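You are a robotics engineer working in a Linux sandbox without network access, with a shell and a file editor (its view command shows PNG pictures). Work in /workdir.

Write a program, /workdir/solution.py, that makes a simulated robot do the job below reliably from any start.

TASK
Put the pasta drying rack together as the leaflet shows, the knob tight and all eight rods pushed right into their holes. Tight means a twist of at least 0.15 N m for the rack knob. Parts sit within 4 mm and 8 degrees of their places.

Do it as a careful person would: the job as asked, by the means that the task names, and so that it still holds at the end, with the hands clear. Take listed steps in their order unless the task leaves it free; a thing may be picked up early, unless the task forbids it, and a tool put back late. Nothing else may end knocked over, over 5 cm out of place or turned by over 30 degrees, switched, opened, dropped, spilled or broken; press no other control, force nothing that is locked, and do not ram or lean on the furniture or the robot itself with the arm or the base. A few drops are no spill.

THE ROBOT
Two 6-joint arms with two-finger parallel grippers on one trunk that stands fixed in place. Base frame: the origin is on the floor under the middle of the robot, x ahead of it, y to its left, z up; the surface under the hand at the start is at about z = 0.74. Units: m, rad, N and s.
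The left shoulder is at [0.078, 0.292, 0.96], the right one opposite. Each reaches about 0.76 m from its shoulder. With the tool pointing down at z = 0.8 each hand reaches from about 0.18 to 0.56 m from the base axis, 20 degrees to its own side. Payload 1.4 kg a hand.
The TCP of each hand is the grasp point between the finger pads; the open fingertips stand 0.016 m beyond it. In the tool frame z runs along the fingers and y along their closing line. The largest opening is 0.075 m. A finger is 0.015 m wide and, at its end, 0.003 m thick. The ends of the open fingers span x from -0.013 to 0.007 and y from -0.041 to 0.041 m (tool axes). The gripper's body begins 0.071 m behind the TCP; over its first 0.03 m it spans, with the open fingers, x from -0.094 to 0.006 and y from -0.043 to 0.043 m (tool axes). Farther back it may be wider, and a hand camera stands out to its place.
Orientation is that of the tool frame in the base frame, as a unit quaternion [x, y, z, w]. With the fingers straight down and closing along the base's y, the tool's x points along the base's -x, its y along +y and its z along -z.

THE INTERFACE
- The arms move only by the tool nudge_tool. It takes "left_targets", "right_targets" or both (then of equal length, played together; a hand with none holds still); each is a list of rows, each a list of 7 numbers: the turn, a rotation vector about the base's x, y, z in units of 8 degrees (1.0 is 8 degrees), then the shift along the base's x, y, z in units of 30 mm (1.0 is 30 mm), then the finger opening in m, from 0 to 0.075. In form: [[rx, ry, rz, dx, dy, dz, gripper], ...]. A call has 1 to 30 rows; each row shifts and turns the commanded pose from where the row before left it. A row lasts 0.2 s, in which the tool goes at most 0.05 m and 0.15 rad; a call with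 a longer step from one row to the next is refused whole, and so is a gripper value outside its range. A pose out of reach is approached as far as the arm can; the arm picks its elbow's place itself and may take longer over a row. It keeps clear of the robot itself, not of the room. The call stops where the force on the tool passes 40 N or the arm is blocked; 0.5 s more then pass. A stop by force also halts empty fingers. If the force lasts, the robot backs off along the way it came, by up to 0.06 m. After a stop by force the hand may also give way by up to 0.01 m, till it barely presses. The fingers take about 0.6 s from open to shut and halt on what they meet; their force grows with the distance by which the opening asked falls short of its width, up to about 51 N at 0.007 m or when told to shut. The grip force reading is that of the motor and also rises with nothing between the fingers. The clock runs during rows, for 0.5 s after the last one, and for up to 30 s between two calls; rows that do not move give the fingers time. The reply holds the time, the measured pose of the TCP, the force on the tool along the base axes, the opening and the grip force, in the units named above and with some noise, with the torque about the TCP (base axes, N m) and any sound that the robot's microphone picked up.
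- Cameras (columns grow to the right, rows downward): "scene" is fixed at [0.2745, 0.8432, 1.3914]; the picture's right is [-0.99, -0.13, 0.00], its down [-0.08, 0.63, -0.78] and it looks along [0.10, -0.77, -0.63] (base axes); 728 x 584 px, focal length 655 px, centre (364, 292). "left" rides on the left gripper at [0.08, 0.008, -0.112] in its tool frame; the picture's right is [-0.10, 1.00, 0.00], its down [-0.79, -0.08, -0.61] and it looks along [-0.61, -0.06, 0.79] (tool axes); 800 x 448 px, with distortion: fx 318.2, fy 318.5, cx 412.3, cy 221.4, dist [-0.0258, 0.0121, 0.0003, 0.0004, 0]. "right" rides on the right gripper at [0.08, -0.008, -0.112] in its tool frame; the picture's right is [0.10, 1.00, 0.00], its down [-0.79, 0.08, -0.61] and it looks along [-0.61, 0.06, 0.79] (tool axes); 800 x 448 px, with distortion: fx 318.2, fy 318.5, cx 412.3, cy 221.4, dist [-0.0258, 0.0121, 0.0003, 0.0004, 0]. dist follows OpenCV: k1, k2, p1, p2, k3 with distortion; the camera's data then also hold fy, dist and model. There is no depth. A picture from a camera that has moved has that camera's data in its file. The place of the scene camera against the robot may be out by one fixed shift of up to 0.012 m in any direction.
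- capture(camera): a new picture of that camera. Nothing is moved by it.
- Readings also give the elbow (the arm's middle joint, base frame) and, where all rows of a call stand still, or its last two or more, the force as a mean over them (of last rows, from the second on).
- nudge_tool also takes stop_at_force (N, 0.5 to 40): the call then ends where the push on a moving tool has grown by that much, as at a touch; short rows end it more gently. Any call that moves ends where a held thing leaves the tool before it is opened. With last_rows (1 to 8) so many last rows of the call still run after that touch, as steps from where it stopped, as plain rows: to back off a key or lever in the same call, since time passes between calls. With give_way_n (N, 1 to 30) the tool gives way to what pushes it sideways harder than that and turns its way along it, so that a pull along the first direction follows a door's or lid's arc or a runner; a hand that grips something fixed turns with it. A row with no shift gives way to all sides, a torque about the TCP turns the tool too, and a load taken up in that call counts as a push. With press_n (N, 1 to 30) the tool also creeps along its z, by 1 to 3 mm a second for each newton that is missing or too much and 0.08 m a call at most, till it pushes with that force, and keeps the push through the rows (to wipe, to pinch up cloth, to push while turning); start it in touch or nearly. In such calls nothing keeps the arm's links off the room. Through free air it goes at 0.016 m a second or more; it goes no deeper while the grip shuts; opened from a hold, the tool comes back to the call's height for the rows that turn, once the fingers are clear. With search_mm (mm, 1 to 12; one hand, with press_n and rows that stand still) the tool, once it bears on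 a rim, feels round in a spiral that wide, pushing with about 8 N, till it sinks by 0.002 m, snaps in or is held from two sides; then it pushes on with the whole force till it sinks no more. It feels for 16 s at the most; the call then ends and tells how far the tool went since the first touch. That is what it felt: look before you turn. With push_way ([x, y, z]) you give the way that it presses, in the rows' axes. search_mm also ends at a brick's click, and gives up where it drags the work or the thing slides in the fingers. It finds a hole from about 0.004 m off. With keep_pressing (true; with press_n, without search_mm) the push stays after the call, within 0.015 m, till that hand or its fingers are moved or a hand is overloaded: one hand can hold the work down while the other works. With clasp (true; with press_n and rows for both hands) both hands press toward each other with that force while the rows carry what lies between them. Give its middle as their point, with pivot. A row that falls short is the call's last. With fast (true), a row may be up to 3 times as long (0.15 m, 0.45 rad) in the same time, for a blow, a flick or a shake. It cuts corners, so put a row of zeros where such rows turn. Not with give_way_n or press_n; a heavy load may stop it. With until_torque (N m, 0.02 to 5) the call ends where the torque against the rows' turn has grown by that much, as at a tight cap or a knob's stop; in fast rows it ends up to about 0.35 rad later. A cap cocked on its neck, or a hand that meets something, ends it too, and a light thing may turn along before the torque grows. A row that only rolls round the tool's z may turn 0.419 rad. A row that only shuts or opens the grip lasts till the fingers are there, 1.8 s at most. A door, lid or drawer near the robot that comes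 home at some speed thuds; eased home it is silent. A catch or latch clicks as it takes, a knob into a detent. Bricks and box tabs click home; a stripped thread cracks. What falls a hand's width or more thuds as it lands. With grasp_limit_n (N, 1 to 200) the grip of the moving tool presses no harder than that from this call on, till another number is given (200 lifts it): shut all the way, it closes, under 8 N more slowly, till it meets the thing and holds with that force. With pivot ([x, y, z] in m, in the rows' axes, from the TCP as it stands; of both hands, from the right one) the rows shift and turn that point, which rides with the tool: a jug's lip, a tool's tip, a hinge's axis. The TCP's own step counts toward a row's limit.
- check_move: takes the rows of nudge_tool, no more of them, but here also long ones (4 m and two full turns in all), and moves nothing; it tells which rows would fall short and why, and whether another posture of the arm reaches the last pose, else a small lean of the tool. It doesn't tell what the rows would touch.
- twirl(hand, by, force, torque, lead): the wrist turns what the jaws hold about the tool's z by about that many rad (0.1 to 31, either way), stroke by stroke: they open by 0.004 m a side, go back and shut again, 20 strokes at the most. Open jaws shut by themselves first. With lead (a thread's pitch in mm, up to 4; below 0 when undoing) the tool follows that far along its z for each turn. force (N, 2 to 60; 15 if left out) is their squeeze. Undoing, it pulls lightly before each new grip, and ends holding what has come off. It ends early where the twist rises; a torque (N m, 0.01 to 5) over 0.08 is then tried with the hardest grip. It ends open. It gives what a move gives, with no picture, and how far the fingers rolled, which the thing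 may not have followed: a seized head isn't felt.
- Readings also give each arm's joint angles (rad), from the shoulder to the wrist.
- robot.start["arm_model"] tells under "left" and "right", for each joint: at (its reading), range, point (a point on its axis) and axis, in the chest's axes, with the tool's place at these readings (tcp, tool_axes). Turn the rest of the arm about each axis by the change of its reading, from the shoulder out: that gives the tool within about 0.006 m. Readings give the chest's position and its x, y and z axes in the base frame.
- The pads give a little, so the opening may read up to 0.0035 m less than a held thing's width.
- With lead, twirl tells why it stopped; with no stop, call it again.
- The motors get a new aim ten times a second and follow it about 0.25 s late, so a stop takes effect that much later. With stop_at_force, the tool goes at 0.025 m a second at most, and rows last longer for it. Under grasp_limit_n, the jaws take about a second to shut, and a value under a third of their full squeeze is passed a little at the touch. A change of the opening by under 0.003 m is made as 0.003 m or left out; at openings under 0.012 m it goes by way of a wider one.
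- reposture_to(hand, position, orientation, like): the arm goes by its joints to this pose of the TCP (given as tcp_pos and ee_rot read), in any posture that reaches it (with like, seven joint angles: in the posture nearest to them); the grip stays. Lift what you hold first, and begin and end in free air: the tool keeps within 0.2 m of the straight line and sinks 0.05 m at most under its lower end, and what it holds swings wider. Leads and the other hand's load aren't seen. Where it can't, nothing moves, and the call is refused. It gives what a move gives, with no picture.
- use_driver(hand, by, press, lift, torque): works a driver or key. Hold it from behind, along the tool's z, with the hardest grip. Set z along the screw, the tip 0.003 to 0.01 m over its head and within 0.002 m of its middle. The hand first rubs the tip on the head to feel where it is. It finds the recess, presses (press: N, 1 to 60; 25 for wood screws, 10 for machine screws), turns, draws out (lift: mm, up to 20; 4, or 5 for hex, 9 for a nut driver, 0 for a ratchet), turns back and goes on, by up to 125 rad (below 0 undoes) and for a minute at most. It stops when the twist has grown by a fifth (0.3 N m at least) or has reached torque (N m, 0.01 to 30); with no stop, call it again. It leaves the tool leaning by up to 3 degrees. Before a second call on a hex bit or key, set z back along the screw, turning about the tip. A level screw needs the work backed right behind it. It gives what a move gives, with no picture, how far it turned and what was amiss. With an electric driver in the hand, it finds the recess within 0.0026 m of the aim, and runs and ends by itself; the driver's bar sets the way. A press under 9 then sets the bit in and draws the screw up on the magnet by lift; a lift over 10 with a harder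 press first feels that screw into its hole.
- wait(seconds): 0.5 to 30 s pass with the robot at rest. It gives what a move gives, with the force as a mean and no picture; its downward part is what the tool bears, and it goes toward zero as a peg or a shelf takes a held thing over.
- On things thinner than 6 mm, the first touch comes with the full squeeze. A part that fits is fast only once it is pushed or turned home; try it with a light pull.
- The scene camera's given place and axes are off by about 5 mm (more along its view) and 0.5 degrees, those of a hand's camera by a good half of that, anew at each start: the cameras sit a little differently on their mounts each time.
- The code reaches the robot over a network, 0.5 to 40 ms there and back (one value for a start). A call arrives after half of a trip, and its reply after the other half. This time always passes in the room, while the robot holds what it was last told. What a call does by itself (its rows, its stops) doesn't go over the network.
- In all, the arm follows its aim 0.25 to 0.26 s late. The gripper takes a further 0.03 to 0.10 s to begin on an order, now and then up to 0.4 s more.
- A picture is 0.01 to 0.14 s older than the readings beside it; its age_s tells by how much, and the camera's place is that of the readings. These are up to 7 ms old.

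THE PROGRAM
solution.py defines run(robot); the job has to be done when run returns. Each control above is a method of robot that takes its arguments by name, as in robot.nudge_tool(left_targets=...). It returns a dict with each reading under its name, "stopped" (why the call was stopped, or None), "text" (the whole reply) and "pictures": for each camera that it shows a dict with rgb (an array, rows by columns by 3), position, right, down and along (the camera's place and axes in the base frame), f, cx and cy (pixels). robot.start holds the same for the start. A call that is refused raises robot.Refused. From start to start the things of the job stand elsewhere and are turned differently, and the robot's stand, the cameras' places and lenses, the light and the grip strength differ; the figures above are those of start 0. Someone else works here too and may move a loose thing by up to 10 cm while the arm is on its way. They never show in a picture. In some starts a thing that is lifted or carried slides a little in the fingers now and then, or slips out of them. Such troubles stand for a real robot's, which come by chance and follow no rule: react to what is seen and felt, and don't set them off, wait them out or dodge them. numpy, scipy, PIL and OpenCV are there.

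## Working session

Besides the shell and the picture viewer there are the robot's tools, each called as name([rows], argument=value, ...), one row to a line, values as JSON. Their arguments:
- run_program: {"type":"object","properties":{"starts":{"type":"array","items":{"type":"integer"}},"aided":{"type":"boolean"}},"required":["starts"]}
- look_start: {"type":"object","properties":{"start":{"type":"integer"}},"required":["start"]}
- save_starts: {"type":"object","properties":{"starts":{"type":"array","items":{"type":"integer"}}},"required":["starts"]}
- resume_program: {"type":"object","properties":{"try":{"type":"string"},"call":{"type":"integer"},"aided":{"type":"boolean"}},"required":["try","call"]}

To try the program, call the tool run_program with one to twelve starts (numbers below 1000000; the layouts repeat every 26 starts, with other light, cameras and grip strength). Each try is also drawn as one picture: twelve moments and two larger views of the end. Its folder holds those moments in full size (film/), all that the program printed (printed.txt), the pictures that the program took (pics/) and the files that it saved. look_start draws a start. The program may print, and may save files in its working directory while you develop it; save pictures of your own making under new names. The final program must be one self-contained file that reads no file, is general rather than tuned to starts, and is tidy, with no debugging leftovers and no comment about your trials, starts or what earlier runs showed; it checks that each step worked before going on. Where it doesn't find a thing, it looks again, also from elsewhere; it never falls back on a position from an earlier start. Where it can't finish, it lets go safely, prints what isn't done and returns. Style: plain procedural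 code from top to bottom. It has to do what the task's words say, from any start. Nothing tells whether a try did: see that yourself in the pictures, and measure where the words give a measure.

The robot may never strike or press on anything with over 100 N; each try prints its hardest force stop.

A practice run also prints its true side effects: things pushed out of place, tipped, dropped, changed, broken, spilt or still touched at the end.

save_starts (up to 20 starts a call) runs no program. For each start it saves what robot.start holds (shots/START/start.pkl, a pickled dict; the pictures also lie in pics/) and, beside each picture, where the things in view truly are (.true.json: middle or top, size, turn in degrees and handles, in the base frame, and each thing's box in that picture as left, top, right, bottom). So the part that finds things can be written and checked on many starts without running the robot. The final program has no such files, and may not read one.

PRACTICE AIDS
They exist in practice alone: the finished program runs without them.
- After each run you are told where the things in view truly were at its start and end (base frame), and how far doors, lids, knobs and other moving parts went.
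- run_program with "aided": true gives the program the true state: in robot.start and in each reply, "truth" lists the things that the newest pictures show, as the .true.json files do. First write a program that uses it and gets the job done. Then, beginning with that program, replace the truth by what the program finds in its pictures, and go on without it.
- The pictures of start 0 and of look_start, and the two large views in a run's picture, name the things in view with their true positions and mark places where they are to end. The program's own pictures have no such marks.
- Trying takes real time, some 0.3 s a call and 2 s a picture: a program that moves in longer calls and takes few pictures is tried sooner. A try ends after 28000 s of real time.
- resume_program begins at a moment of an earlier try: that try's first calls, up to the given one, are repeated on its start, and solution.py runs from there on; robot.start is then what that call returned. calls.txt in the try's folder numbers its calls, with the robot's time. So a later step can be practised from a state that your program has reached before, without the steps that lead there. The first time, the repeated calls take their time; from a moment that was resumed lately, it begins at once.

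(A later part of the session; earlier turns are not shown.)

run_program(starts=[343,344,345,346,347,348,349,350,351,352,353,354], aided=true)

```text
start 343: the program ran to its end; ended at 589 s after 449 calls; force stops 0; side effects: none; picture: runs/066_start343/film.png
truly, at the start (base frame, m): lower foot bar middle [0.491, -0.12, 0.754], turned 92.0 degrees; upper foot bar middle [0.405, -0.113, 0.754], turned -94.0 degrees; rack post middle [0.513, 0.175, 0.753], turned -101.0 degrees; red hub middle [0.573, 0.038, 0.752], turned 134.0 degrees; white spacer middle [0.571, -0.115, 0.757], turned -55.0 degrees; green hub middle [0.752, -0.314, 0.752], turned -91.0 degrees; drying rod middle [0.503, 0.368, 0.759], turned -125.0 degrees; drying rod middle [0.538, 0.343, 0.759], turned -125.0 degrees; drying rod middle [0.573, 0.319, 0.759], turned -125.0 degrees; drying rod middle [0.607, 0.294, 0.759], turned -125.0 degrees; drying rod middle [0.366, -0.428, 0.759], turned -93.0 degrees; drying rod middle [0.407, -0.43, 0.759], turned -93.0 degrees; drying rod middle [0.45, -0.432, 0.759], turned -93.0 degrees; drying rod middle [0.492, -0.434, 0.759], turned -93.0 degrees; rack knob middle [0.554, -0.348, 0.756], turned 5.0 degrees; rod rest middle [0.429, -0.431, 0.75], turned -93.0 degrees
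truly, at the end (base frame, m): lower foot bar middle [0.426, 0.006, 0.754], turned 44.0 degrees; upper foot bar middle [0.426, 0.006, 0.754], turned -46.0 degrees; rack post middle [0.426, 0.006, 0.876], turned -136.0 degrees; red hub middle [0.427, 0.006, 0.93], turned 134.0 degrees; white spacer middle [0.426, 0.006, 0.959], turned -46.0 degrees; green hub middle [0.426, 0.006, 0.988], turned -91.0 degrees; drying rod middle [0.503, 0.368, 0.759], turned -125.0 degrees; drying rod middle [0.538, 0.343, 0.759], turned -125.0 degrees; drying rod middle [0.573, 0.319, 0.759], turned -125.0 degrees; drying rod middle [0.607, 0.294, 0.759], turned -125.0 degrees; drying rod middle [0.366, -0.428, 0.759], turned -93.0 degrees; drying rod middle [0.407, -0.43, 0.759], turned -93.0 degrees; drying rod middle [0.45, -0.432, 0.759], turned -93.0 degrees; drying rod middle [0.492, -0.434, 0.759], turned -93.0 degrees; rack knob middle [0.529, -0.201, 0.756], turned 11.0 degrees; rod rest middle [0.429, -0.431, 0.75], turned -93.0 degrees
[51] Setback: test drop
[84] Setback: test drop
[100] Setback: test drop
[105] Setback: the upper foot bar is not where it was
[110] Setback: the upper foot bar is not where it was
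[115] Setback: the upper foot bar is not where it was
[125] Setback: the upper foot bar is not where it was
[134] Setback: the upper foot bar is not where it was
[190] Setback: test drop
[206] Setback: test drop
[264] Setback: test drop
[312] Setback: test drop
[366] Setback: test drop
[406] Setback: test drop
[411] Setback: the rack knob is not where it was
[416] Setback: the rack knob is not where it was
[421] Setback: the rack knob is not where it was
[426] Setback: the rack knob is not where it was
[431] Setback: the rack knob is not where it was
[436] Setback: the rack knob is not where it was
[446] Setback: the rack knob is not where it was

start 344: the program ran to its end; ended at 336 s after 261 calls; force stops 0; side effects: none; picture: runs/066_start344/film.png
truly, at the start (base frame, m): lower foot bar middle [0.552, 0.181, 0.754], turned 9.0 degrees; upper foot bar middle [0.394, -0.008, 0.754], turned 81.0 degrees; rack post middle [0.447, 0.251, 0.753], turned -90.0 degrees; red hub middle [0.672, -0.251, 0.752], turned 58.0 degrees; white spacer middle [0.268, -0.198, 0.757], turned 85.0 degrees; green hub middle [0.653, 0.059, 0.752], turned 59.0 degrees; drying rod middle [0.469, 0.352, 0.759], turned -70.0 degrees; drying rod middle [0.508, 0.366, 0.759], turned -70.0 degrees; drying rod middle [0.549, 0.38, 0.759], turned -70.0 degrees; drying rod middle [0.588, 0.394, 0.759], turned -70.0 degrees; drying rod middle [0.341, -0.352, 0.759], turned -85.0 degrees; drying rod middle [0.382, -0.348, 0.759], turned -85.0 degrees; drying rod middle [0.425, -0.345, 0.759], turned -85.0 degrees; drying rod middle [0.467, -0.341, 0.759], turned -85.0 degrees; rack knob middle [0.563, -0.132, 0.756], turned 12.0 degrees; rod rest middle [0.404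, -0.347, 0.75], turned -85.0 degrees
truly, at the end (base frame, m): lower foot bar middle [0.407, -0.003, 0.754], turned 45.0 degrees; upper foot bar middle [0.408, -0.003, 0.754], turned -45.0 degrees; rack post middle [0.408, -0.003, 0.876], turned -135.0 degrees; red hub middle [0.408, -0.003, 0.93], turned 135.0 degrees; white spacer middle [0.268, -0.198, 0.757], turned 85.0 degrees; green hub middle [0.653, 0.059, 0.752], turned 59.0 degrees; drying rod middle [0.469, 0.352, 0.759], turned -70.0 degrees; drying rod middle [0.508, 0.366, 0.759], turned -70.0 degrees; drying rod middle [0.549, 0.38, 0.759], turned -70.0 degrees; drying rod middle [0.588, 0.394, 0.759], turned -70.0 degrees; drying rod middle [0.341, -0.352, 0.759], turned -85.0 degrees; drying rod middle [0.425, -0.345, 0.759], turned -85.0 degrees; drying rod middle [0.467, -0.341, 0.759], turned -85.0 degrees; rack knob middle [0.558, -0.129, 0.756], turned 23.0 degrees; rod rest middle [0.404, -0.347, 0.75], turned -85.0 degrees
[50] Setback: test drop
[87] Setback: test drop
[187] Setback: test drop
[237] Setback: no hand can get at the white spacer
[240] Setback: no hand can get at the white spacer
[243] Setback: no hand can get at the white spacer
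[246] Setback: no hand can get at the white spacer
[249] Setback: no hand can get at the white spacer
[252] Setback: no hand can get at the white spacer
[255] Setback: no hand can get at the white spacer
[258] Setback: no hand can get at the white spacer

start 345: the program ran to its end; ended at 382 s after 305 calls; force stops 0; side effects: pasta spacer on the floor; picture: runs/066_start345/film.png
truly, at the start (base frame, m): lower foot bar middle [0.572, 0.023, 0.754], turned 2.0 degrees; upper foot bar middle [0.478, 0.137, 0.754], turned 1.0 degrees; rack post middle [0.403, 0.233, 0.753], turned -104.0 degrees; red hub middle [0.616, -0.122, 0.752], turned -57.0 degrees; white spacer middle [0.387, -0.095, 0.757], turned 171.0 degrees; green hub middle [0.753, -0.257, 0.752], turned -123.0 degrees; drying rod middle [0.361, 0.394, 0.759], turned -103.0 degrees; drying rod middle [0.402, 0.385, 0.759], turned -103.0 degrees; drying rod middle [0.444, 0.376, 0.759], turned -103.0 degrees; drying rod middle [0.485, 0.366, 0.759], turned -103.0 degrees; drying rod middle [0.433, -0.31, 0.759], turned -87.0 degrees; drying rod middle [0.475, -0.308, 0.759], turned -87.0 degrees; drying rod middle [0.518, -0.306, 0.759], turned -87.0 degrees; drying rod middle [0.56, -0.305, 0.759], turned -87.0 degrees; rack knob middle [0.634, -0.224, 0.756], turned -101.0 degrees; rod rest middle [0.497, -0.307, 0.75], turned -87.0 degrees
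truly, at the end (base frame, m): lower foot bar middle [0.402, -0.002, 0.754], turned 45.0 degrees; upper foot bar middle [0.402, -0.002, 0.754], turned -45.0 degrees; rack post middle [0.402, -0.002, 0.876], turned 136.0 degrees; red hub middle [0.402, -0.002, 0.93], turned -44.0 degrees; white spacer middle [0.053, -0.261, 0.014], turned 65.0 degrees; green hub middle [0.669, -0.299, 0.752], turned -120.0 degrees; drying rod middle [0.361, 0.394, 0.759], turned -103.0 degrees; drying rod middle [0.402, 0.385, 0.759], turned -103.0 degrees; drying rod middle [0.444, 0.376, 0.759], turned -103.0 degrees; drying rod middle [0.485, 0.366, 0.759], turned -103.0 degrees; drying rod middle [0.433, -0.31, 0.759], turned -87.0 degrees; drying rod middle [0.475, -0.308, 0.759], turned -87.0 degrees; drying rod middle [0.518, -0.306, 0.759], turned -87.0 degrees; drying rod middle [0.56, -0.305, 0.759], turned -87.0 degrees; rack knob middle [0.634, -0.224, 0.756], turned -101.0 degrees; rod rest middle [0.423, 0.38, 0.75], turned -103.0 degrees
[38] Setback: test drop
[149] Setback: test drop
[253] Setback: test drop

start 346: the program ran to its end; ended at 542 s after 411 calls; force stops 0; side effects: none; picture: runs/066_start346/film.png
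truly, at the start (base frame, m): lower foot bar middle [0.594, 0.026, 0.754], turned -166.0 degrees; upper foot bar middle [0.402, 0.05, 0.754], turned -98.0 degrees; rack post middle [0.503, 0.235, 0.753], turned -103.0 degrees; red hub middle [0.506, -0.154, 0.752], turned 35.0 degrees; white spacer middle [0.49, -0.067, 0.757], turned -55.0 degrees; green hub middle [0.628, -0.189, 0.752], turned -33.0 degrees; drying rod middle [0.41, 0.403, 0.759], turned -103.0 degrees; drying rod middle [0.451, 0.394, 0.759], turned -103.0 degrees; drying rod middle [0.493, 0.384, 0.759], turned -103.0 degrees; drying rod middle [0.534, 0.375, 0.759], turned -103.0 degrees; drying rod middle [0.377, -0.316, 0.759], turned -115.0 degrees; drying rod middle [0.415, -0.334, 0.759], turned -115.0 degrees; drying rod middle [0.453, -0.352, 0.759], turned -115.0 degrees; drying rod middle [0.491, -0.37, 0.759], turned -115.0 degrees; rack knob middle [0.634, -0.344, 0.756], turned 130.0 degrees; rod rest middle [0.434, -0.343, 0.75], turned -115.0 degrees
truly, at the end (base frame, m): lower foot bar middle [0.416, -0.001, 0.754], turned -135.0 degrees; upper foot bar middle [0.416, -0.001, 0.754], turned -45.0 degrees; rack post middle [0.416, -0.001, 0.876], turned -135.0 degrees; red hub middle [0.417, -0.001, 0.93], turned 45.0 degrees; white spacer middle [0.417, -0.001, 0.959], turned 135.0 degrees; green hub middle [0.417, -0.001, 0.988], turned -90.0 degrees; drying rod middle [0.41, 0.403, 0.759], turned -103.0 degrees; drying rod middle [0.451, 0.394, 0.759], turned -103.0 degrees; drying rod middle [0.493, 0.384, 0.759], turned -103.0 degrees; drying rod middle [0.534, 0.375, 0.759], turned -103.0 degrees; drying rod middle [0.377, -0.316, 0.759], turned -115.0 degrees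; drying rod middle [0.415, -0.334, 0.759], turned -115.0 degrees; drying rod middle [0.453, -0.352, 0.759], turned -115.0 degrees; drying rod middle [0.491, -0.37, 0.759], turned -115.0 degrees; rack knob middle [0.416, -0.001, 1.022], turned -35.0 degrees; rod rest middle [0.472, 0.389, 0.75], turned -103.0 degrees
[24] Setback: test drop
[38] Setback: test drop
[53] Setback: test drop
[83] Setback: test drop
[143] Setback: test drop
[197] Setback: test drop
[285] Setback: test drop
[297] Setback: a move was stopped: stopped in row 5 (right hand): the held thing left the tool; the commanded pose is now the measured one
[339] Setback: test drop
[344] Setback: the rack knob is not where it was
[349] Setback: the rack knob is not where it was
[359] Setback: the rack knob is not where it was
[364] Setback: the rack knob is not where it was
[374] Setback: the rack knob is not where it was
[379] Setback: the rack knob is not where it was

start 347: the program ran to its end; ended at 327 s after 222 calls; force stops 0; side effects: pasta post on the floor; picture: runs/066_start347/film.png
truly, at the start (base frame, m): lower foot bar middle [0.37, -0.069, 0.754], turned 95.0 degrees; upper foot bar middle [0.5, -0.058, 0.754], turned -81.0 degrees; rack post middle [0.462, 0.11, 0.753], turned -91.0 degrees; red hub middle [0.395, -0.318, 0.752], turned -85.0 degrees; white spacer middle [0.703, -0.057, 0.757], turned 160.0 degrees; green hub middle [0.626, -0.214, 0.752], turned -157.0 degrees; drying rod middle [0.468, 0.246, 0.759], turned -70.0 degrees; drying rod middle [0.507, 0.26, 0.759], turned -70.0 degrees; drying rod middle [0.548, 0.274, 0.759], turned -70.0 degrees; drying rod middle [0.587, 0.288, 0.759], turned -70.0 degrees; drying rod middle [0.409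, -0.513, 0.759], turned -56.0 degrees; drying rod middle [0.444, -0.489, 0.759], turned -56.0 degrees; drying rod middle [0.48, -0.465, 0.759], turned -56.0 degrees; drying rod middle [0.514, -0.442, 0.759], turned -56.0 degrees; rack knob middle [0.644, -0.321, 0.756], turned 136.0 degrees; rod rest middle [0.462, -0.477, 0.75], turned -56.0 degrees
truly, at the end (base frame, m): lower foot bar middle [0.416, -0.015, 0.754], turned 45.0 degrees; upper foot bar middle [0.416, -0.015, 0.754], turned 135.0 degrees; rack post middle [0.124, 0.377, 0.013], turned 45.0 degrees; red hub middle [0.395, -0.318, 0.752], turned -85.0 degrees; white spacer middle [0.667, -0.097, 0.754], turned 130.0 degrees; green hub middle [0.626, -0.214, 0.752], turned -157.0 degrees; drying rod middle [0.468, 0.246, 0.759], turned -70.0 degrees; drying rod middle [0.507, 0.26, 0.759], turned -70.0 degrees; drying rod middle [0.548, 0.274, 0.759], turned -70.0 degrees; drying rod middle [0.587, 0.288, 0.759], turned -70.0 degrees; drying rod middle [0.409, -0.513, 0.759], turned -56.0 degrees; drying rod middle [0.444, -0.489, 0.759], turned -56.0 degrees; drying rod middle [0.48, -0.465, 0.759], turned -56.0 degrees; drying rod middle [0.514, -0.442, 0.759], turned -56.0 degrees; rack knob middle [0.644, -0.321, 0.756], turned 136.0 degrees; rod rest middle [0.462, -0.477, 0.75], turned -56.0 degrees
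[26] Setback: test drop
[53] Setback: test drop
[86] Setback: test drop
[153] Setback: test drop
[171] Setback: test drop

start 348: the program ran to its end; ended at 491 s after 377 calls; force stops 0; side effects: none; picture: runs/066_start348/film.png
truly, at the start (base frame, m): lower foot bar middle [0.535, 0.069, 0.754], turned -91.0 degrees; upper foot bar middle [0.426, 0.059, 0.754], turned 77.0 degrees; rack post middle [0.535, 0.243, 0.753], turned -90.0 degrees; red hub middle [0.641, 0.089, 0.752], turned 99.0 degrees; white spacer middle [0.341, -0.234, 0.757], turned -48.0 degrees; green hub middle [0.672, -0.226, 0.752], turned 43.0 degrees; drying rod middle [0.473, 0.395, 0.759], turned -112.0 degrees; drying rod middle [0.512, 0.379, 0.759], turned -112.0 degrees; drying rod middle [0.552, 0.363, 0.759], turned -112.0 degrees; drying rod middle [0.591, 0.347, 0.759], turned -112.0 degrees; drying rod middle [0.419, -0.239, 0.759], turned -100.0 degrees; drying rod middle [0.46, -0.246, 0.759], turned -100.0 degrees; drying rod middle [0.502, -0.253, 0.759], turned -100.0 degrees; drying rod middle [0.544, -0.26, 0.759], turned -100.0 degrees; rack knob middle [0.639, -0.029, 0.756], turned 6.0 degrees; rod rest middle [0.481, -0.249, 0.75], turned -100.0 degrees
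truly, at the end (base frame, m): lower foot bar middle [0.429, 0.013, 0.754], turned 46.0 degrees; upper foot bar middle [0.43, 0.013, 0.754], turned 136.0 degrees; rack post middle [0.429, 0.013, 0.876], turned 46.0 degrees; red hub middle [0.429, 0.013, 0.93], turned 136.0 degrees; white spacer middle [0.429, 0.013, 0.959], turned -43.0 degrees; green hub middle [0.429, 0.013, 0.988], turned 1.0 degrees; drying rod middle [0.473, 0.395, 0.759], turned -112.0 degrees; drying rod middle [0.512, 0.379, 0.759], turned -112.0 degrees; drying rod middle [0.552, 0.363, 0.759], turned -112.0 degrees; drying rod middle [0.591, 0.347, 0.759], turned -112.0 degrees; drying rod middle [0.46, -0.246, 0.759], turned -100.0 degrees; drying rod middle [0.502, -0.253, 0.759], turned -100.0 degrees; rack knob middle [0.548, -0.046, 0.756], turned -132.0 degrees; rod rest middle [0.481, -0.249, 0.75], turned -100.0 degrees; rod rest middle [0.532, 0.371, 0.75], turned -112.0 degrees; leaflet middle [0.865, 0.121, 0.873], turned -100.0 degrees
[25] Setback: test drop
[41] Setback: test drop
[57] Setback: test drop
[116] Setback: test drop
[131] Setback: test drop
[209] Setback: test drop
[295] Setback: test drop
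[339] Setback: test drop
[344] Setback: the rack knob is not where it was
[349] Setback: the rack knob is not where it was
[354] Setback: the rack knob is not where it was
[359] Setback: the rack knob is not where it was
[364] Setback: the rack knob is not where it was
[369] Setback: the rack knob is not where it was
[374] Setback: the rack knob is not where it was

start 349: the program ran to its end; ended at 319 s after 224 calls; force stops 0; side effects: none; picture: runs/066_start349/film.png
truly, at the start (base frame, m): lower foot bar middle [0.507, -0.181, 0.754], turned 175.0 degrees; upper foot bar middle [0.446, -0.071, 0.754], turned -9.0 degrees; rack post middle [0.5, 0.084, 0.753], turned -91.0 degrees; red hub middle [0.35, -0.294, 0.752], turned 108.0 degrees; white spacer middle [0.346, -0.442, 0.757], turned -148.0 degrees; green hub middle [0.325, -0.176, 0.752], turned -138.0 degrees; drying rod middle [0.448, 0.27, 0.759], turned -117.0 degrees; drying rod middle [0.486, 0.252, 0.759], turned -117.0 degrees; drying rod middle [0.524, 0.232, 0.759], turned -117.0 degrees; drying rod middle [0.562, 0.214, 0.759], turned -117.0 degrees; drying rod middle [0.43, -0.458, 0.759], turned -85.0 degrees; drying rod middle [0.472, -0.455, 0.759], turned -85.0 degrees; drying rod middle [0.515, -0.451, 0.759], turned -85.0 degrees; drying rod middle [0.557, -0.448, 0.759], turned -85.0 degrees; rack knob middle [0.666, -0.314, 0.756], turned 59.0 degrees; rod rest middle [0.505, 0.242, 0.75], turned -117.0 degrees
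truly, at the end (base frame, m): lower foot bar middle [0.41, -0.008, 0.754], turned -135.0 degrees; upper foot bar middle [0.41, -0.008, 0.754], turned -45.0 degrees; rack post middle [0.411, -0.008, 0.876], turned -45.0 degrees; red hub middle [0.379, -0.207, 0.764], turned 128.0 degrees; white spacer middle [0.346, -0.442, 0.757], turned -148.0 degrees; green hub middle [0.325, -0.175, 0.752], turned -134.0 degrees; drying rod middle [0.448, 0.27, 0.759], turned -117.0 degrees; drying rod middle [0.486, 0.252, 0.759], turned -117.0 degrees; drying rod middle [0.524, 0.232, 0.759], turned -117.0 degrees; drying rod middle [0.562, 0.214, 0.759], turned -117.0 degrees; drying rod middle [0.43, -0.458, 0.759], turned -85.0 degrees; drying rod middle [0.472, -0.455, 0.759], turned -85.0 degrees; drying rod middle [0.515, -0.451, 0.759], turned -85.0 degrees; drying rod middle [0.557, -0.448, 0.759], turned -85.0 degrees; rack knob middle [0.666, -0.314, 0.756], turned 59.0 degrees; rod rest middle [0.494, -0.453, 0.75], turned -85.0 degrees
[24] Setback: test drop
[54] Setback: test drop
[68] Setback: test drop
[172] Setback: test drop

start 350: the program ran to its end; ended at 357 s after 170 calls; force stops 0; side effects: none; picture: runs/066_start350/film.png
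truly, at the start (base frame, m): lower foot bar middle [0.48, -0.113, 0.754], turned -98.0 degrees; upper foot bar middle [0.599, -0.006, 0.754], turned 72.0 degrees; rack post middle [0.418, 0.157, 0.753], turned -91.0 degrees; red hub middle [0.33, 0.02, 0.752], turned 40.0 degrees; white spacer middle [0.304, -0.168, 0.757], turned -70.0 degrees; green hub middle [0.39, -0.281, 0.752], turned -7.0 degrees; drying rod middle [0.341, 0.278, 0.759], turned -87.0 degrees; drying rod middle [0.383, 0.28, 0.759], turned -87.0 degrees; drying rod middle [0.425, 0.282, 0.759], turned -87.0 degrees; drying rod middle [0.467, 0.285, 0.759], turned -87.0 degrees; drying rod middle [0.325, -0.412, 0.759], turned -119.0 degrees; drying rod middle [0.361, -0.433, 0.759], turned -119.0 degrees; drying rod middle [0.399, -0.454, 0.759], turned -119.0 degrees; drying rod middle [0.435, -0.475, 0.759], turned -119.0 degrees; rack knob middle [0.609, -0.242, 0.756], turned 164.0 degrees; rod rest middle [0.404, 0.281, 0.75], turned -87.0 degrees
truly, at the end (base frame, m): lower foot bar middle [0.422, 0.028, 0.754], turned -139.0 degrees; upper foot bar middle [0.505, -0.109, 0.754], turned 86.0 degrees; rack post middle [0.418, 0.157, 0.753], turned -91.0 degrees; red hub middle [0.33, 0.02, 0.752], turned 40.0 degrees; white spacer middle [0.304, -0.168, 0.757], turned -70.0 degrees; green hub middle [0.39, -0.281, 0.752], turned -7.0 degrees; drying rod middle [0.341, 0.278, 0.759], turned -87.0 degrees; drying rod middle [0.383, 0.28, 0.759], turned -87.0 degrees; drying rod middle [0.425, 0.282, 0.759], turned -87.0 degrees; drying rod middle [0.467, 0.285, 0.759], turned -87.0 degrees; drying rod middle [0.325, -0.412, 0.759], turned -119.0 degrees; drying rod middle [0.361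, -0.433, 0.759], turned -119.0 degrees; drying rod middle [0.399, -0.454, 0.759], turned -119.0 degrees; drying rod middle [0.435, -0.475, 0.759], turned -119.0 degrees; rack knob middle [0.609, -0.242, 0.756], turned 164.0 degrees; rod rest middle [0.38, -0.443, 0.75], turned -119.0 degrees
[41] Setback: test drop
[59] Setback: the upper foot bar is not where it was
[77] Setback: the upper foot bar is not where it was
[95] Setback: the upper foot bar is not where it was
[113] Setback: the upper foot bar is not where it was
[131] Setback: the upper foot bar is not where it was
[149] Setback: the upper foot bar is not where it was
[167] Setback: the upper foot bar is not where it was

start 351: the program ran to its end; ended at 251 s after 142 calls; force stops 0; side effects: none; picture: runs/066_start351/film.png
truly, at the start (base frame, m): lower foot bar middle [0.579, 0.06, 0.754], turned -106.0 degrees; upper foot bar middle [0.436, 0.053, 0.754], turned -97.0 degrees; rack post middle [0.576, 0.31, 0.753], turned -93.0 degrees; red hub middle [0.498, -0.159, 0.752], turned -91.0 degrees; white spacer middle [0.719, 0.118, 0.757], turned -144.0 degrees; green hub middle [0.699, -0.118, 0.752], turned 96.0 degrees; drying rod middle [0.453, 0.454, 0.759], turned -95.0 degrees; drying rod middle [0.495, 0.45, 0.759], turned -95.0 degrees; drying rod middle [0.538, 0.446, 0.759], turned -95.0 degrees; drying rod middle [0.58, 0.443, 0.759], turned -95.0 degrees; drying rod middle [0.426, -0.282, 0.759], turned -90.0 degrees; drying rod middle [0.468, -0.282, 0.759], turned -90.0 degrees; drying rod middle [0.511, -0.282, 0.759], turned -90.0 degrees; drying rod middle [0.553, -0.282, 0.759], turned -90.0 degrees; rack knob middle [0.692, 0.039, 0.756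], turned -5.0 degrees; rod rest middle [0.489, -0.282, 0.75], turned -90.0 degrees
truly, at the end (base frame, m): lower foot bar middle [0.474, 0.003, 0.754], turned -136.0 degrees; upper foot bar middle [0.463, 0.042, 0.774], turned -69.0 degrees; rack post middle [0.576, 0.31, 0.753], turned -93.0 degrees; red hub middle [0.498, -0.159, 0.752], turned -91.0 degrees; white spacer middle [0.652, 0.108, 0.757], turned -130.0 degrees; green hub middle [0.699, -0.118, 0.752], turned 96.0 degrees; drying rod middle [0.453, 0.454, 0.759], turned -95.0 degrees; drying rod middle [0.495, 0.45, 0.759], turned -95.0 degrees; drying rod middle [0.538, 0.446, 0.759], turned -95.0 degrees; drying rod middle [0.58, 0.443, 0.759], turned -95.0 degrees; drying rod middle [0.426, -0.282, 0.759], turned -90.0 degrees; drying rod middle [0.468, -0.282, 0.759], turned -90.0 degrees; drying rod middle [0.511, -0.282, 0.759], turned -90.0 degrees; drying rod middle [0.553, -0.282, 0.759], turned -90.0 degrees; rack knob middle [0.692, 0.039, 0.756], turned -5.0 degrees; rod rest middle [0.489, -0.282, 0.75], turned -90.0 degrees
[25] Setback: test drop
[53] Setback: test drop
[91] Setback: test drop

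start 352: the program ran to its end; ended at 243 s after 128 calls; force stops 0; side effects: none; picture: runs/066_start352/film.png
truly, at the start (base frame, m): lower foot bar middle [0.572, -0.025, 0.754], turned 42.0 degrees; upper foot bar middle [0.298, -0.006, 0.754], turned -90.0 degrees; rack post middle [0.416, 0.242, 0.753], turned -86.0 degrees; red hub middle [0.405, -0.008, 0.752], turned 150.0 degrees; white spacer middle [0.415, -0.086, 0.757], turned -160.0 degrees; green hub middle [0.406, 0.153, 0.752], turned -173.0 degrees; drying rod middle [0.37, 0.373, 0.759], turned -79.0 degrees; drying rod middle [0.411, 0.381, 0.759], turned -79.0 degrees; drying rod middle [0.453, 0.389, 0.759], turned -79.0 degrees; drying rod middle [0.494, 0.396, 0.759], turned -79.0 degrees; drying rod middle [0.366, -0.321, 0.759], turned -113.0 degrees; drying rod middle [0.405, -0.337, 0.759], turned -113.0 degrees; drying rod middle [0.444, -0.354, 0.759], turned -113.0 degrees; drying rod middle [0.483, -0.37, 0.759], turned -113.0 degrees; rack knob middle [0.585, -0.177, 0.756], turned -104.0 degrees; rod rest middle [0.425, -0.346, 0.75], turned -113.0 degrees
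truly, at the end (base frame, m): lower foot bar middle [0.434, 0.008, 0.754], turned 45.0 degrees; upper foot bar middle [0.39, 0.023, 0.784], turned -75.0 degrees; rack post middle [0.416, 0.242, 0.753], turned -86.0 degrees; red hub middle [0.409, -0.177, 0.752], turned -178.0 degrees; white spacer middle [0.416, -0.087, 0.757], turned -160.0 degrees; green hub middle [0.406, 0.153, 0.752], turned -173.0 degrees; drying rod middle [0.37, 0.373, 0.759], turned -79.0 degrees; drying rod middle [0.411, 0.381, 0.759], turned -79.0 degrees; drying rod middle [0.453, 0.389, 0.759], turned -79.0 degrees; drying rod middle [0.494, 0.396, 0.759], turned -79.0 degrees; drying rod middle [0.366, -0.321, 0.759], turned -113.0 degrees; drying rod middle [0.405, -0.337, 0.759], turned -113.0 degrees; drying rod middle [0.444, -0.354, 0.759], turned -113.0 degrees; drying rod middle [0.483, -0.37, 0.759], turned -113.0 degrees; rack knob middle [0.585, -0.177, 0.756], turned -104.0 degrees; rod rest middle [0.425, -0.346, 0.75], turned -113.0 degrees
[24] Setback: test drop
[77] Setback: test drop

start 353: the program ran to its end; ended at 268 s after 168 calls; force stops 0; side effects: none; picture: runs/066_start353/film.png
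truly, at the start (base frame, m): lower foot bar middle [0.605, 0.135, 0.754], turned 91.0 degrees; upper foot bar middle [0.439, 0.11, 0.754], turned 89.0 degrees; rack post middle [0.529, 0.311, 0.753], turned -90.0 degrees; red hub middle [0.61, -0.177, 0.752], turned -115.0 degrees; white spacer middle [0.691, 0.167, 0.757], turned 135.0 degrees; green hub middle [0.53, -0.039, 0.752], turned -70.0 degrees; drying rod middle [0.421, 0.469, 0.759], turned -112.0 degrees; drying rod middle [0.46, 0.454, 0.759], turned -112.0 degrees; drying rod middle [0.5, 0.438, 0.759], turned -112.0 degrees; drying rod middle [0.539, 0.422, 0.759], turned -112.0 degrees; drying rod middle [0.374, -0.213, 0.759], turned -113.0 degrees; drying rod middle [0.413, -0.229, 0.759], turned -113.0 degrees; drying rod middle [0.452, -0.246, 0.759], turned -113.0 degrees; drying rod middle [0.491, -0.262, 0.759], turned -113.0 degrees; rack knob middle [0.723, -0.114, 0.756], turned 63.0 degrees; rod rest middle [0.432, -0.237, 0.75], turned -113.0 degrees
truly, at the end (base frame, m): lower foot bar middle [0.414, 0.006, 0.754], turned -135.0 degrees; upper foot bar middle [0.432, 0.054, 0.777], turned 126.0 degrees; rack post middle [0.529, 0.311, 0.753], turned -90.0 degrees; red hub middle [0.61, -0.177, 0.752], turned -115.0 degrees; white spacer middle [0.691, 0.167, 0.757], turned 135.0 degrees; green hub middle [0.584, -0.066, 0.752], turned -83.0 degrees; drying rod middle [0.421, 0.469, 0.759], turned -112.0 degrees; drying rod middle [0.46, 0.454, 0.759], turned -112.0 degrees; drying rod middle [0.5, 0.438, 0.759], turned -112.0 degrees; drying rod middle [0.539, 0.422, 0.759], turned -112.0 degrees; drying rod middle [0.374, -0.213, 0.759], turned -113.0 degrees; drying rod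 middle [0.413, -0.229, 0.759], turned -113.0 degrees; drying rod middle [0.452, -0.246, 0.759], turned -113.0 degrees; drying rod middle [0.491, -0.262, 0.759], turned -113.0 degrees; rack knob middle [0.723, -0.114, 0.756], turned 63.0 degrees; rod rest middle [0.432, -0.237, 0.75], turned -113.0 degrees
[42] Setback: test drop
[69] Setback: test drop
[117] Setback: test drop

start 354: the program ran to its end; ended at 457 s after 365 calls; force stops 0; side effects: none; picture: runs/066_start354/film.png
truly, at the start (base frame, m): lower foot bar middle [0.593, 0.043, 0.754], turned 102.0 degrees; upper foot bar middle [0.485, 0.029, 0.754], turned -77.0 degrees; rack post middle [0.412, 0.236, 0.753], turned -85.0 degrees; red hub middle [0.36, -0.18, 0.752], turned 100.0 degrees; white spacer middle [0.516, -0.193, 0.757], turned 5.0 degrees; green hub middle [0.654, -0.308, 0.752], turned -74.0 degrees; drying rod middle [0.384, 0.341, 0.759], turned -56.0 degrees; drying rod middle [0.419, 0.365, 0.759], turned -56.0 degrees; drying rod middle [0.454, 0.389, 0.759], turned -56.0 degrees; drying rod middle [0.489, 0.412, 0.759], turned -56.0 degrees; drying rod middle [0.346, -0.379, 0.759], turned -73.0 degrees; drying rod middle [0.386, -0.366, 0.759], turned -73.0 degrees; drying rod middle [0.427, -0.354, 0.759], turned -73.0 degrees; drying rod middle [0.468, -0.342, 0.759], turned -73.0 degrees; rack knob middle [0.516, -0.129, 0.756], turned -74.0 degrees; rod rest middle [0.407, -0.36, 0.75], turned -73.0 degrees
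truly, at the end (base frame, m): lower foot bar middle [0.367, 0.005, 0.754], turned 131.0 degrees; upper foot bar middle [0.367, 0.005, 0.754], turned 41.0 degrees; rack post middle [0.367, 0.005, 0.876], turned -139.0 degrees; red hub middle [0.367, 0.005, 0.93], turned 41.0 degrees; white spacer middle [0.367, 0.005, 0.959], turned 130.0 degrees; green hub middle [0.367, 0.004, 0.988], turned -4.0 degrees; drying rod middle [0.384, 0.341, 0.759], turned -56.0 degrees; drying rod middle [0.419, 0.365, 0.759], turned -56.0 degrees; drying rod middle [0.454, 0.389, 0.759], turned -56.0 degrees; drying rod middle [0.489, 0.412, 0.759], turned -56.0 degrees; drying rod middle [0.346, -0.379, 0.759], turned -73.0 degrees; drying rod middle [0.386, -0.366, 0.759], turned -73.0 degrees; drying rod middle [0.427, -0.354, 0.759], turned -73.0 degrees; drying rod middle [0.468, -0.342, 0.759], turned -73.0 degrees; rack knob middle [0.367, 0.005, 1.022], turned -54.0 degrees
[25] Setback: test drop
[58] Setback: test drop
[154] Setback: test drop
[198] Setback: test drop
[334] Setback: test drop
```

```bash
cd /workdir; ls runs | tail -15; cat tmp/sum.sh; wc -l src/*.py; cat build.sh
```

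```text
065_start287
065_start325
065_start35
066_start343
066_start344
066_start345
066_start346
066_start347
066_start348
066_start349
066_start350
066_start351
066_start352
066_start353
066_start354
#!/bin/bash
for d in /workdir/runs/$1_start*; do echo "$(basename $d) $(tail -1 $d/log.txt | cut -c1-30) :: $(grep -E 'PRINT|look_nearby|relocate_rack|RIGHT_BAR|search_in_hand \((np.)?True' $d/log.txt | sed 's/ [0-9]*s|[0-9]*\] */]/; s/PRINT Setback: //; s/a move was stopped: stopped in row [0-9]* //; s/; the commanded.*//' | cut -c1-48 | head -12 | tr '\n' '|')"; done
   454 src/belief.py
   196 src/dev.py
   200 src/finding.py
   538 src/handling.py
    12 src/head.py
   162 src/kin.py
   149 src/looking.py
   339 src/motion.py
   159 src/shapes.py
   724 src/task.py
   147 src/vision.py
    14 src/x1.py
     8 src/x2.py
    31 src/x3.py
    16 src/x4.py
    18 src/x5.py
     8 src/x6.py
    12 src/x7.py
     5 src/x8.py
    27 src/x9.py
  3219 total
#!/bin/bash
# build.sh            final program
# build.sh dev [ck]   with logging, optionally resuming from a checkpoint
cd /workdir/src; cat head.py kin.py shapes.py vision.py belief.py finding.py motion.py looking.py handling.py task.py > ../solution.py
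if [ "$1" = dev ]; then cat dev.py >> ../solution.py; echo "RESUME = '${2:+/workdir/runs/$2}'" >> ../solution.py; [ -n "$3" ] && cat $3.py >> ../solution.py; fi
python3 -m py_compile ../solution.py && wc -l ../solution.py
```

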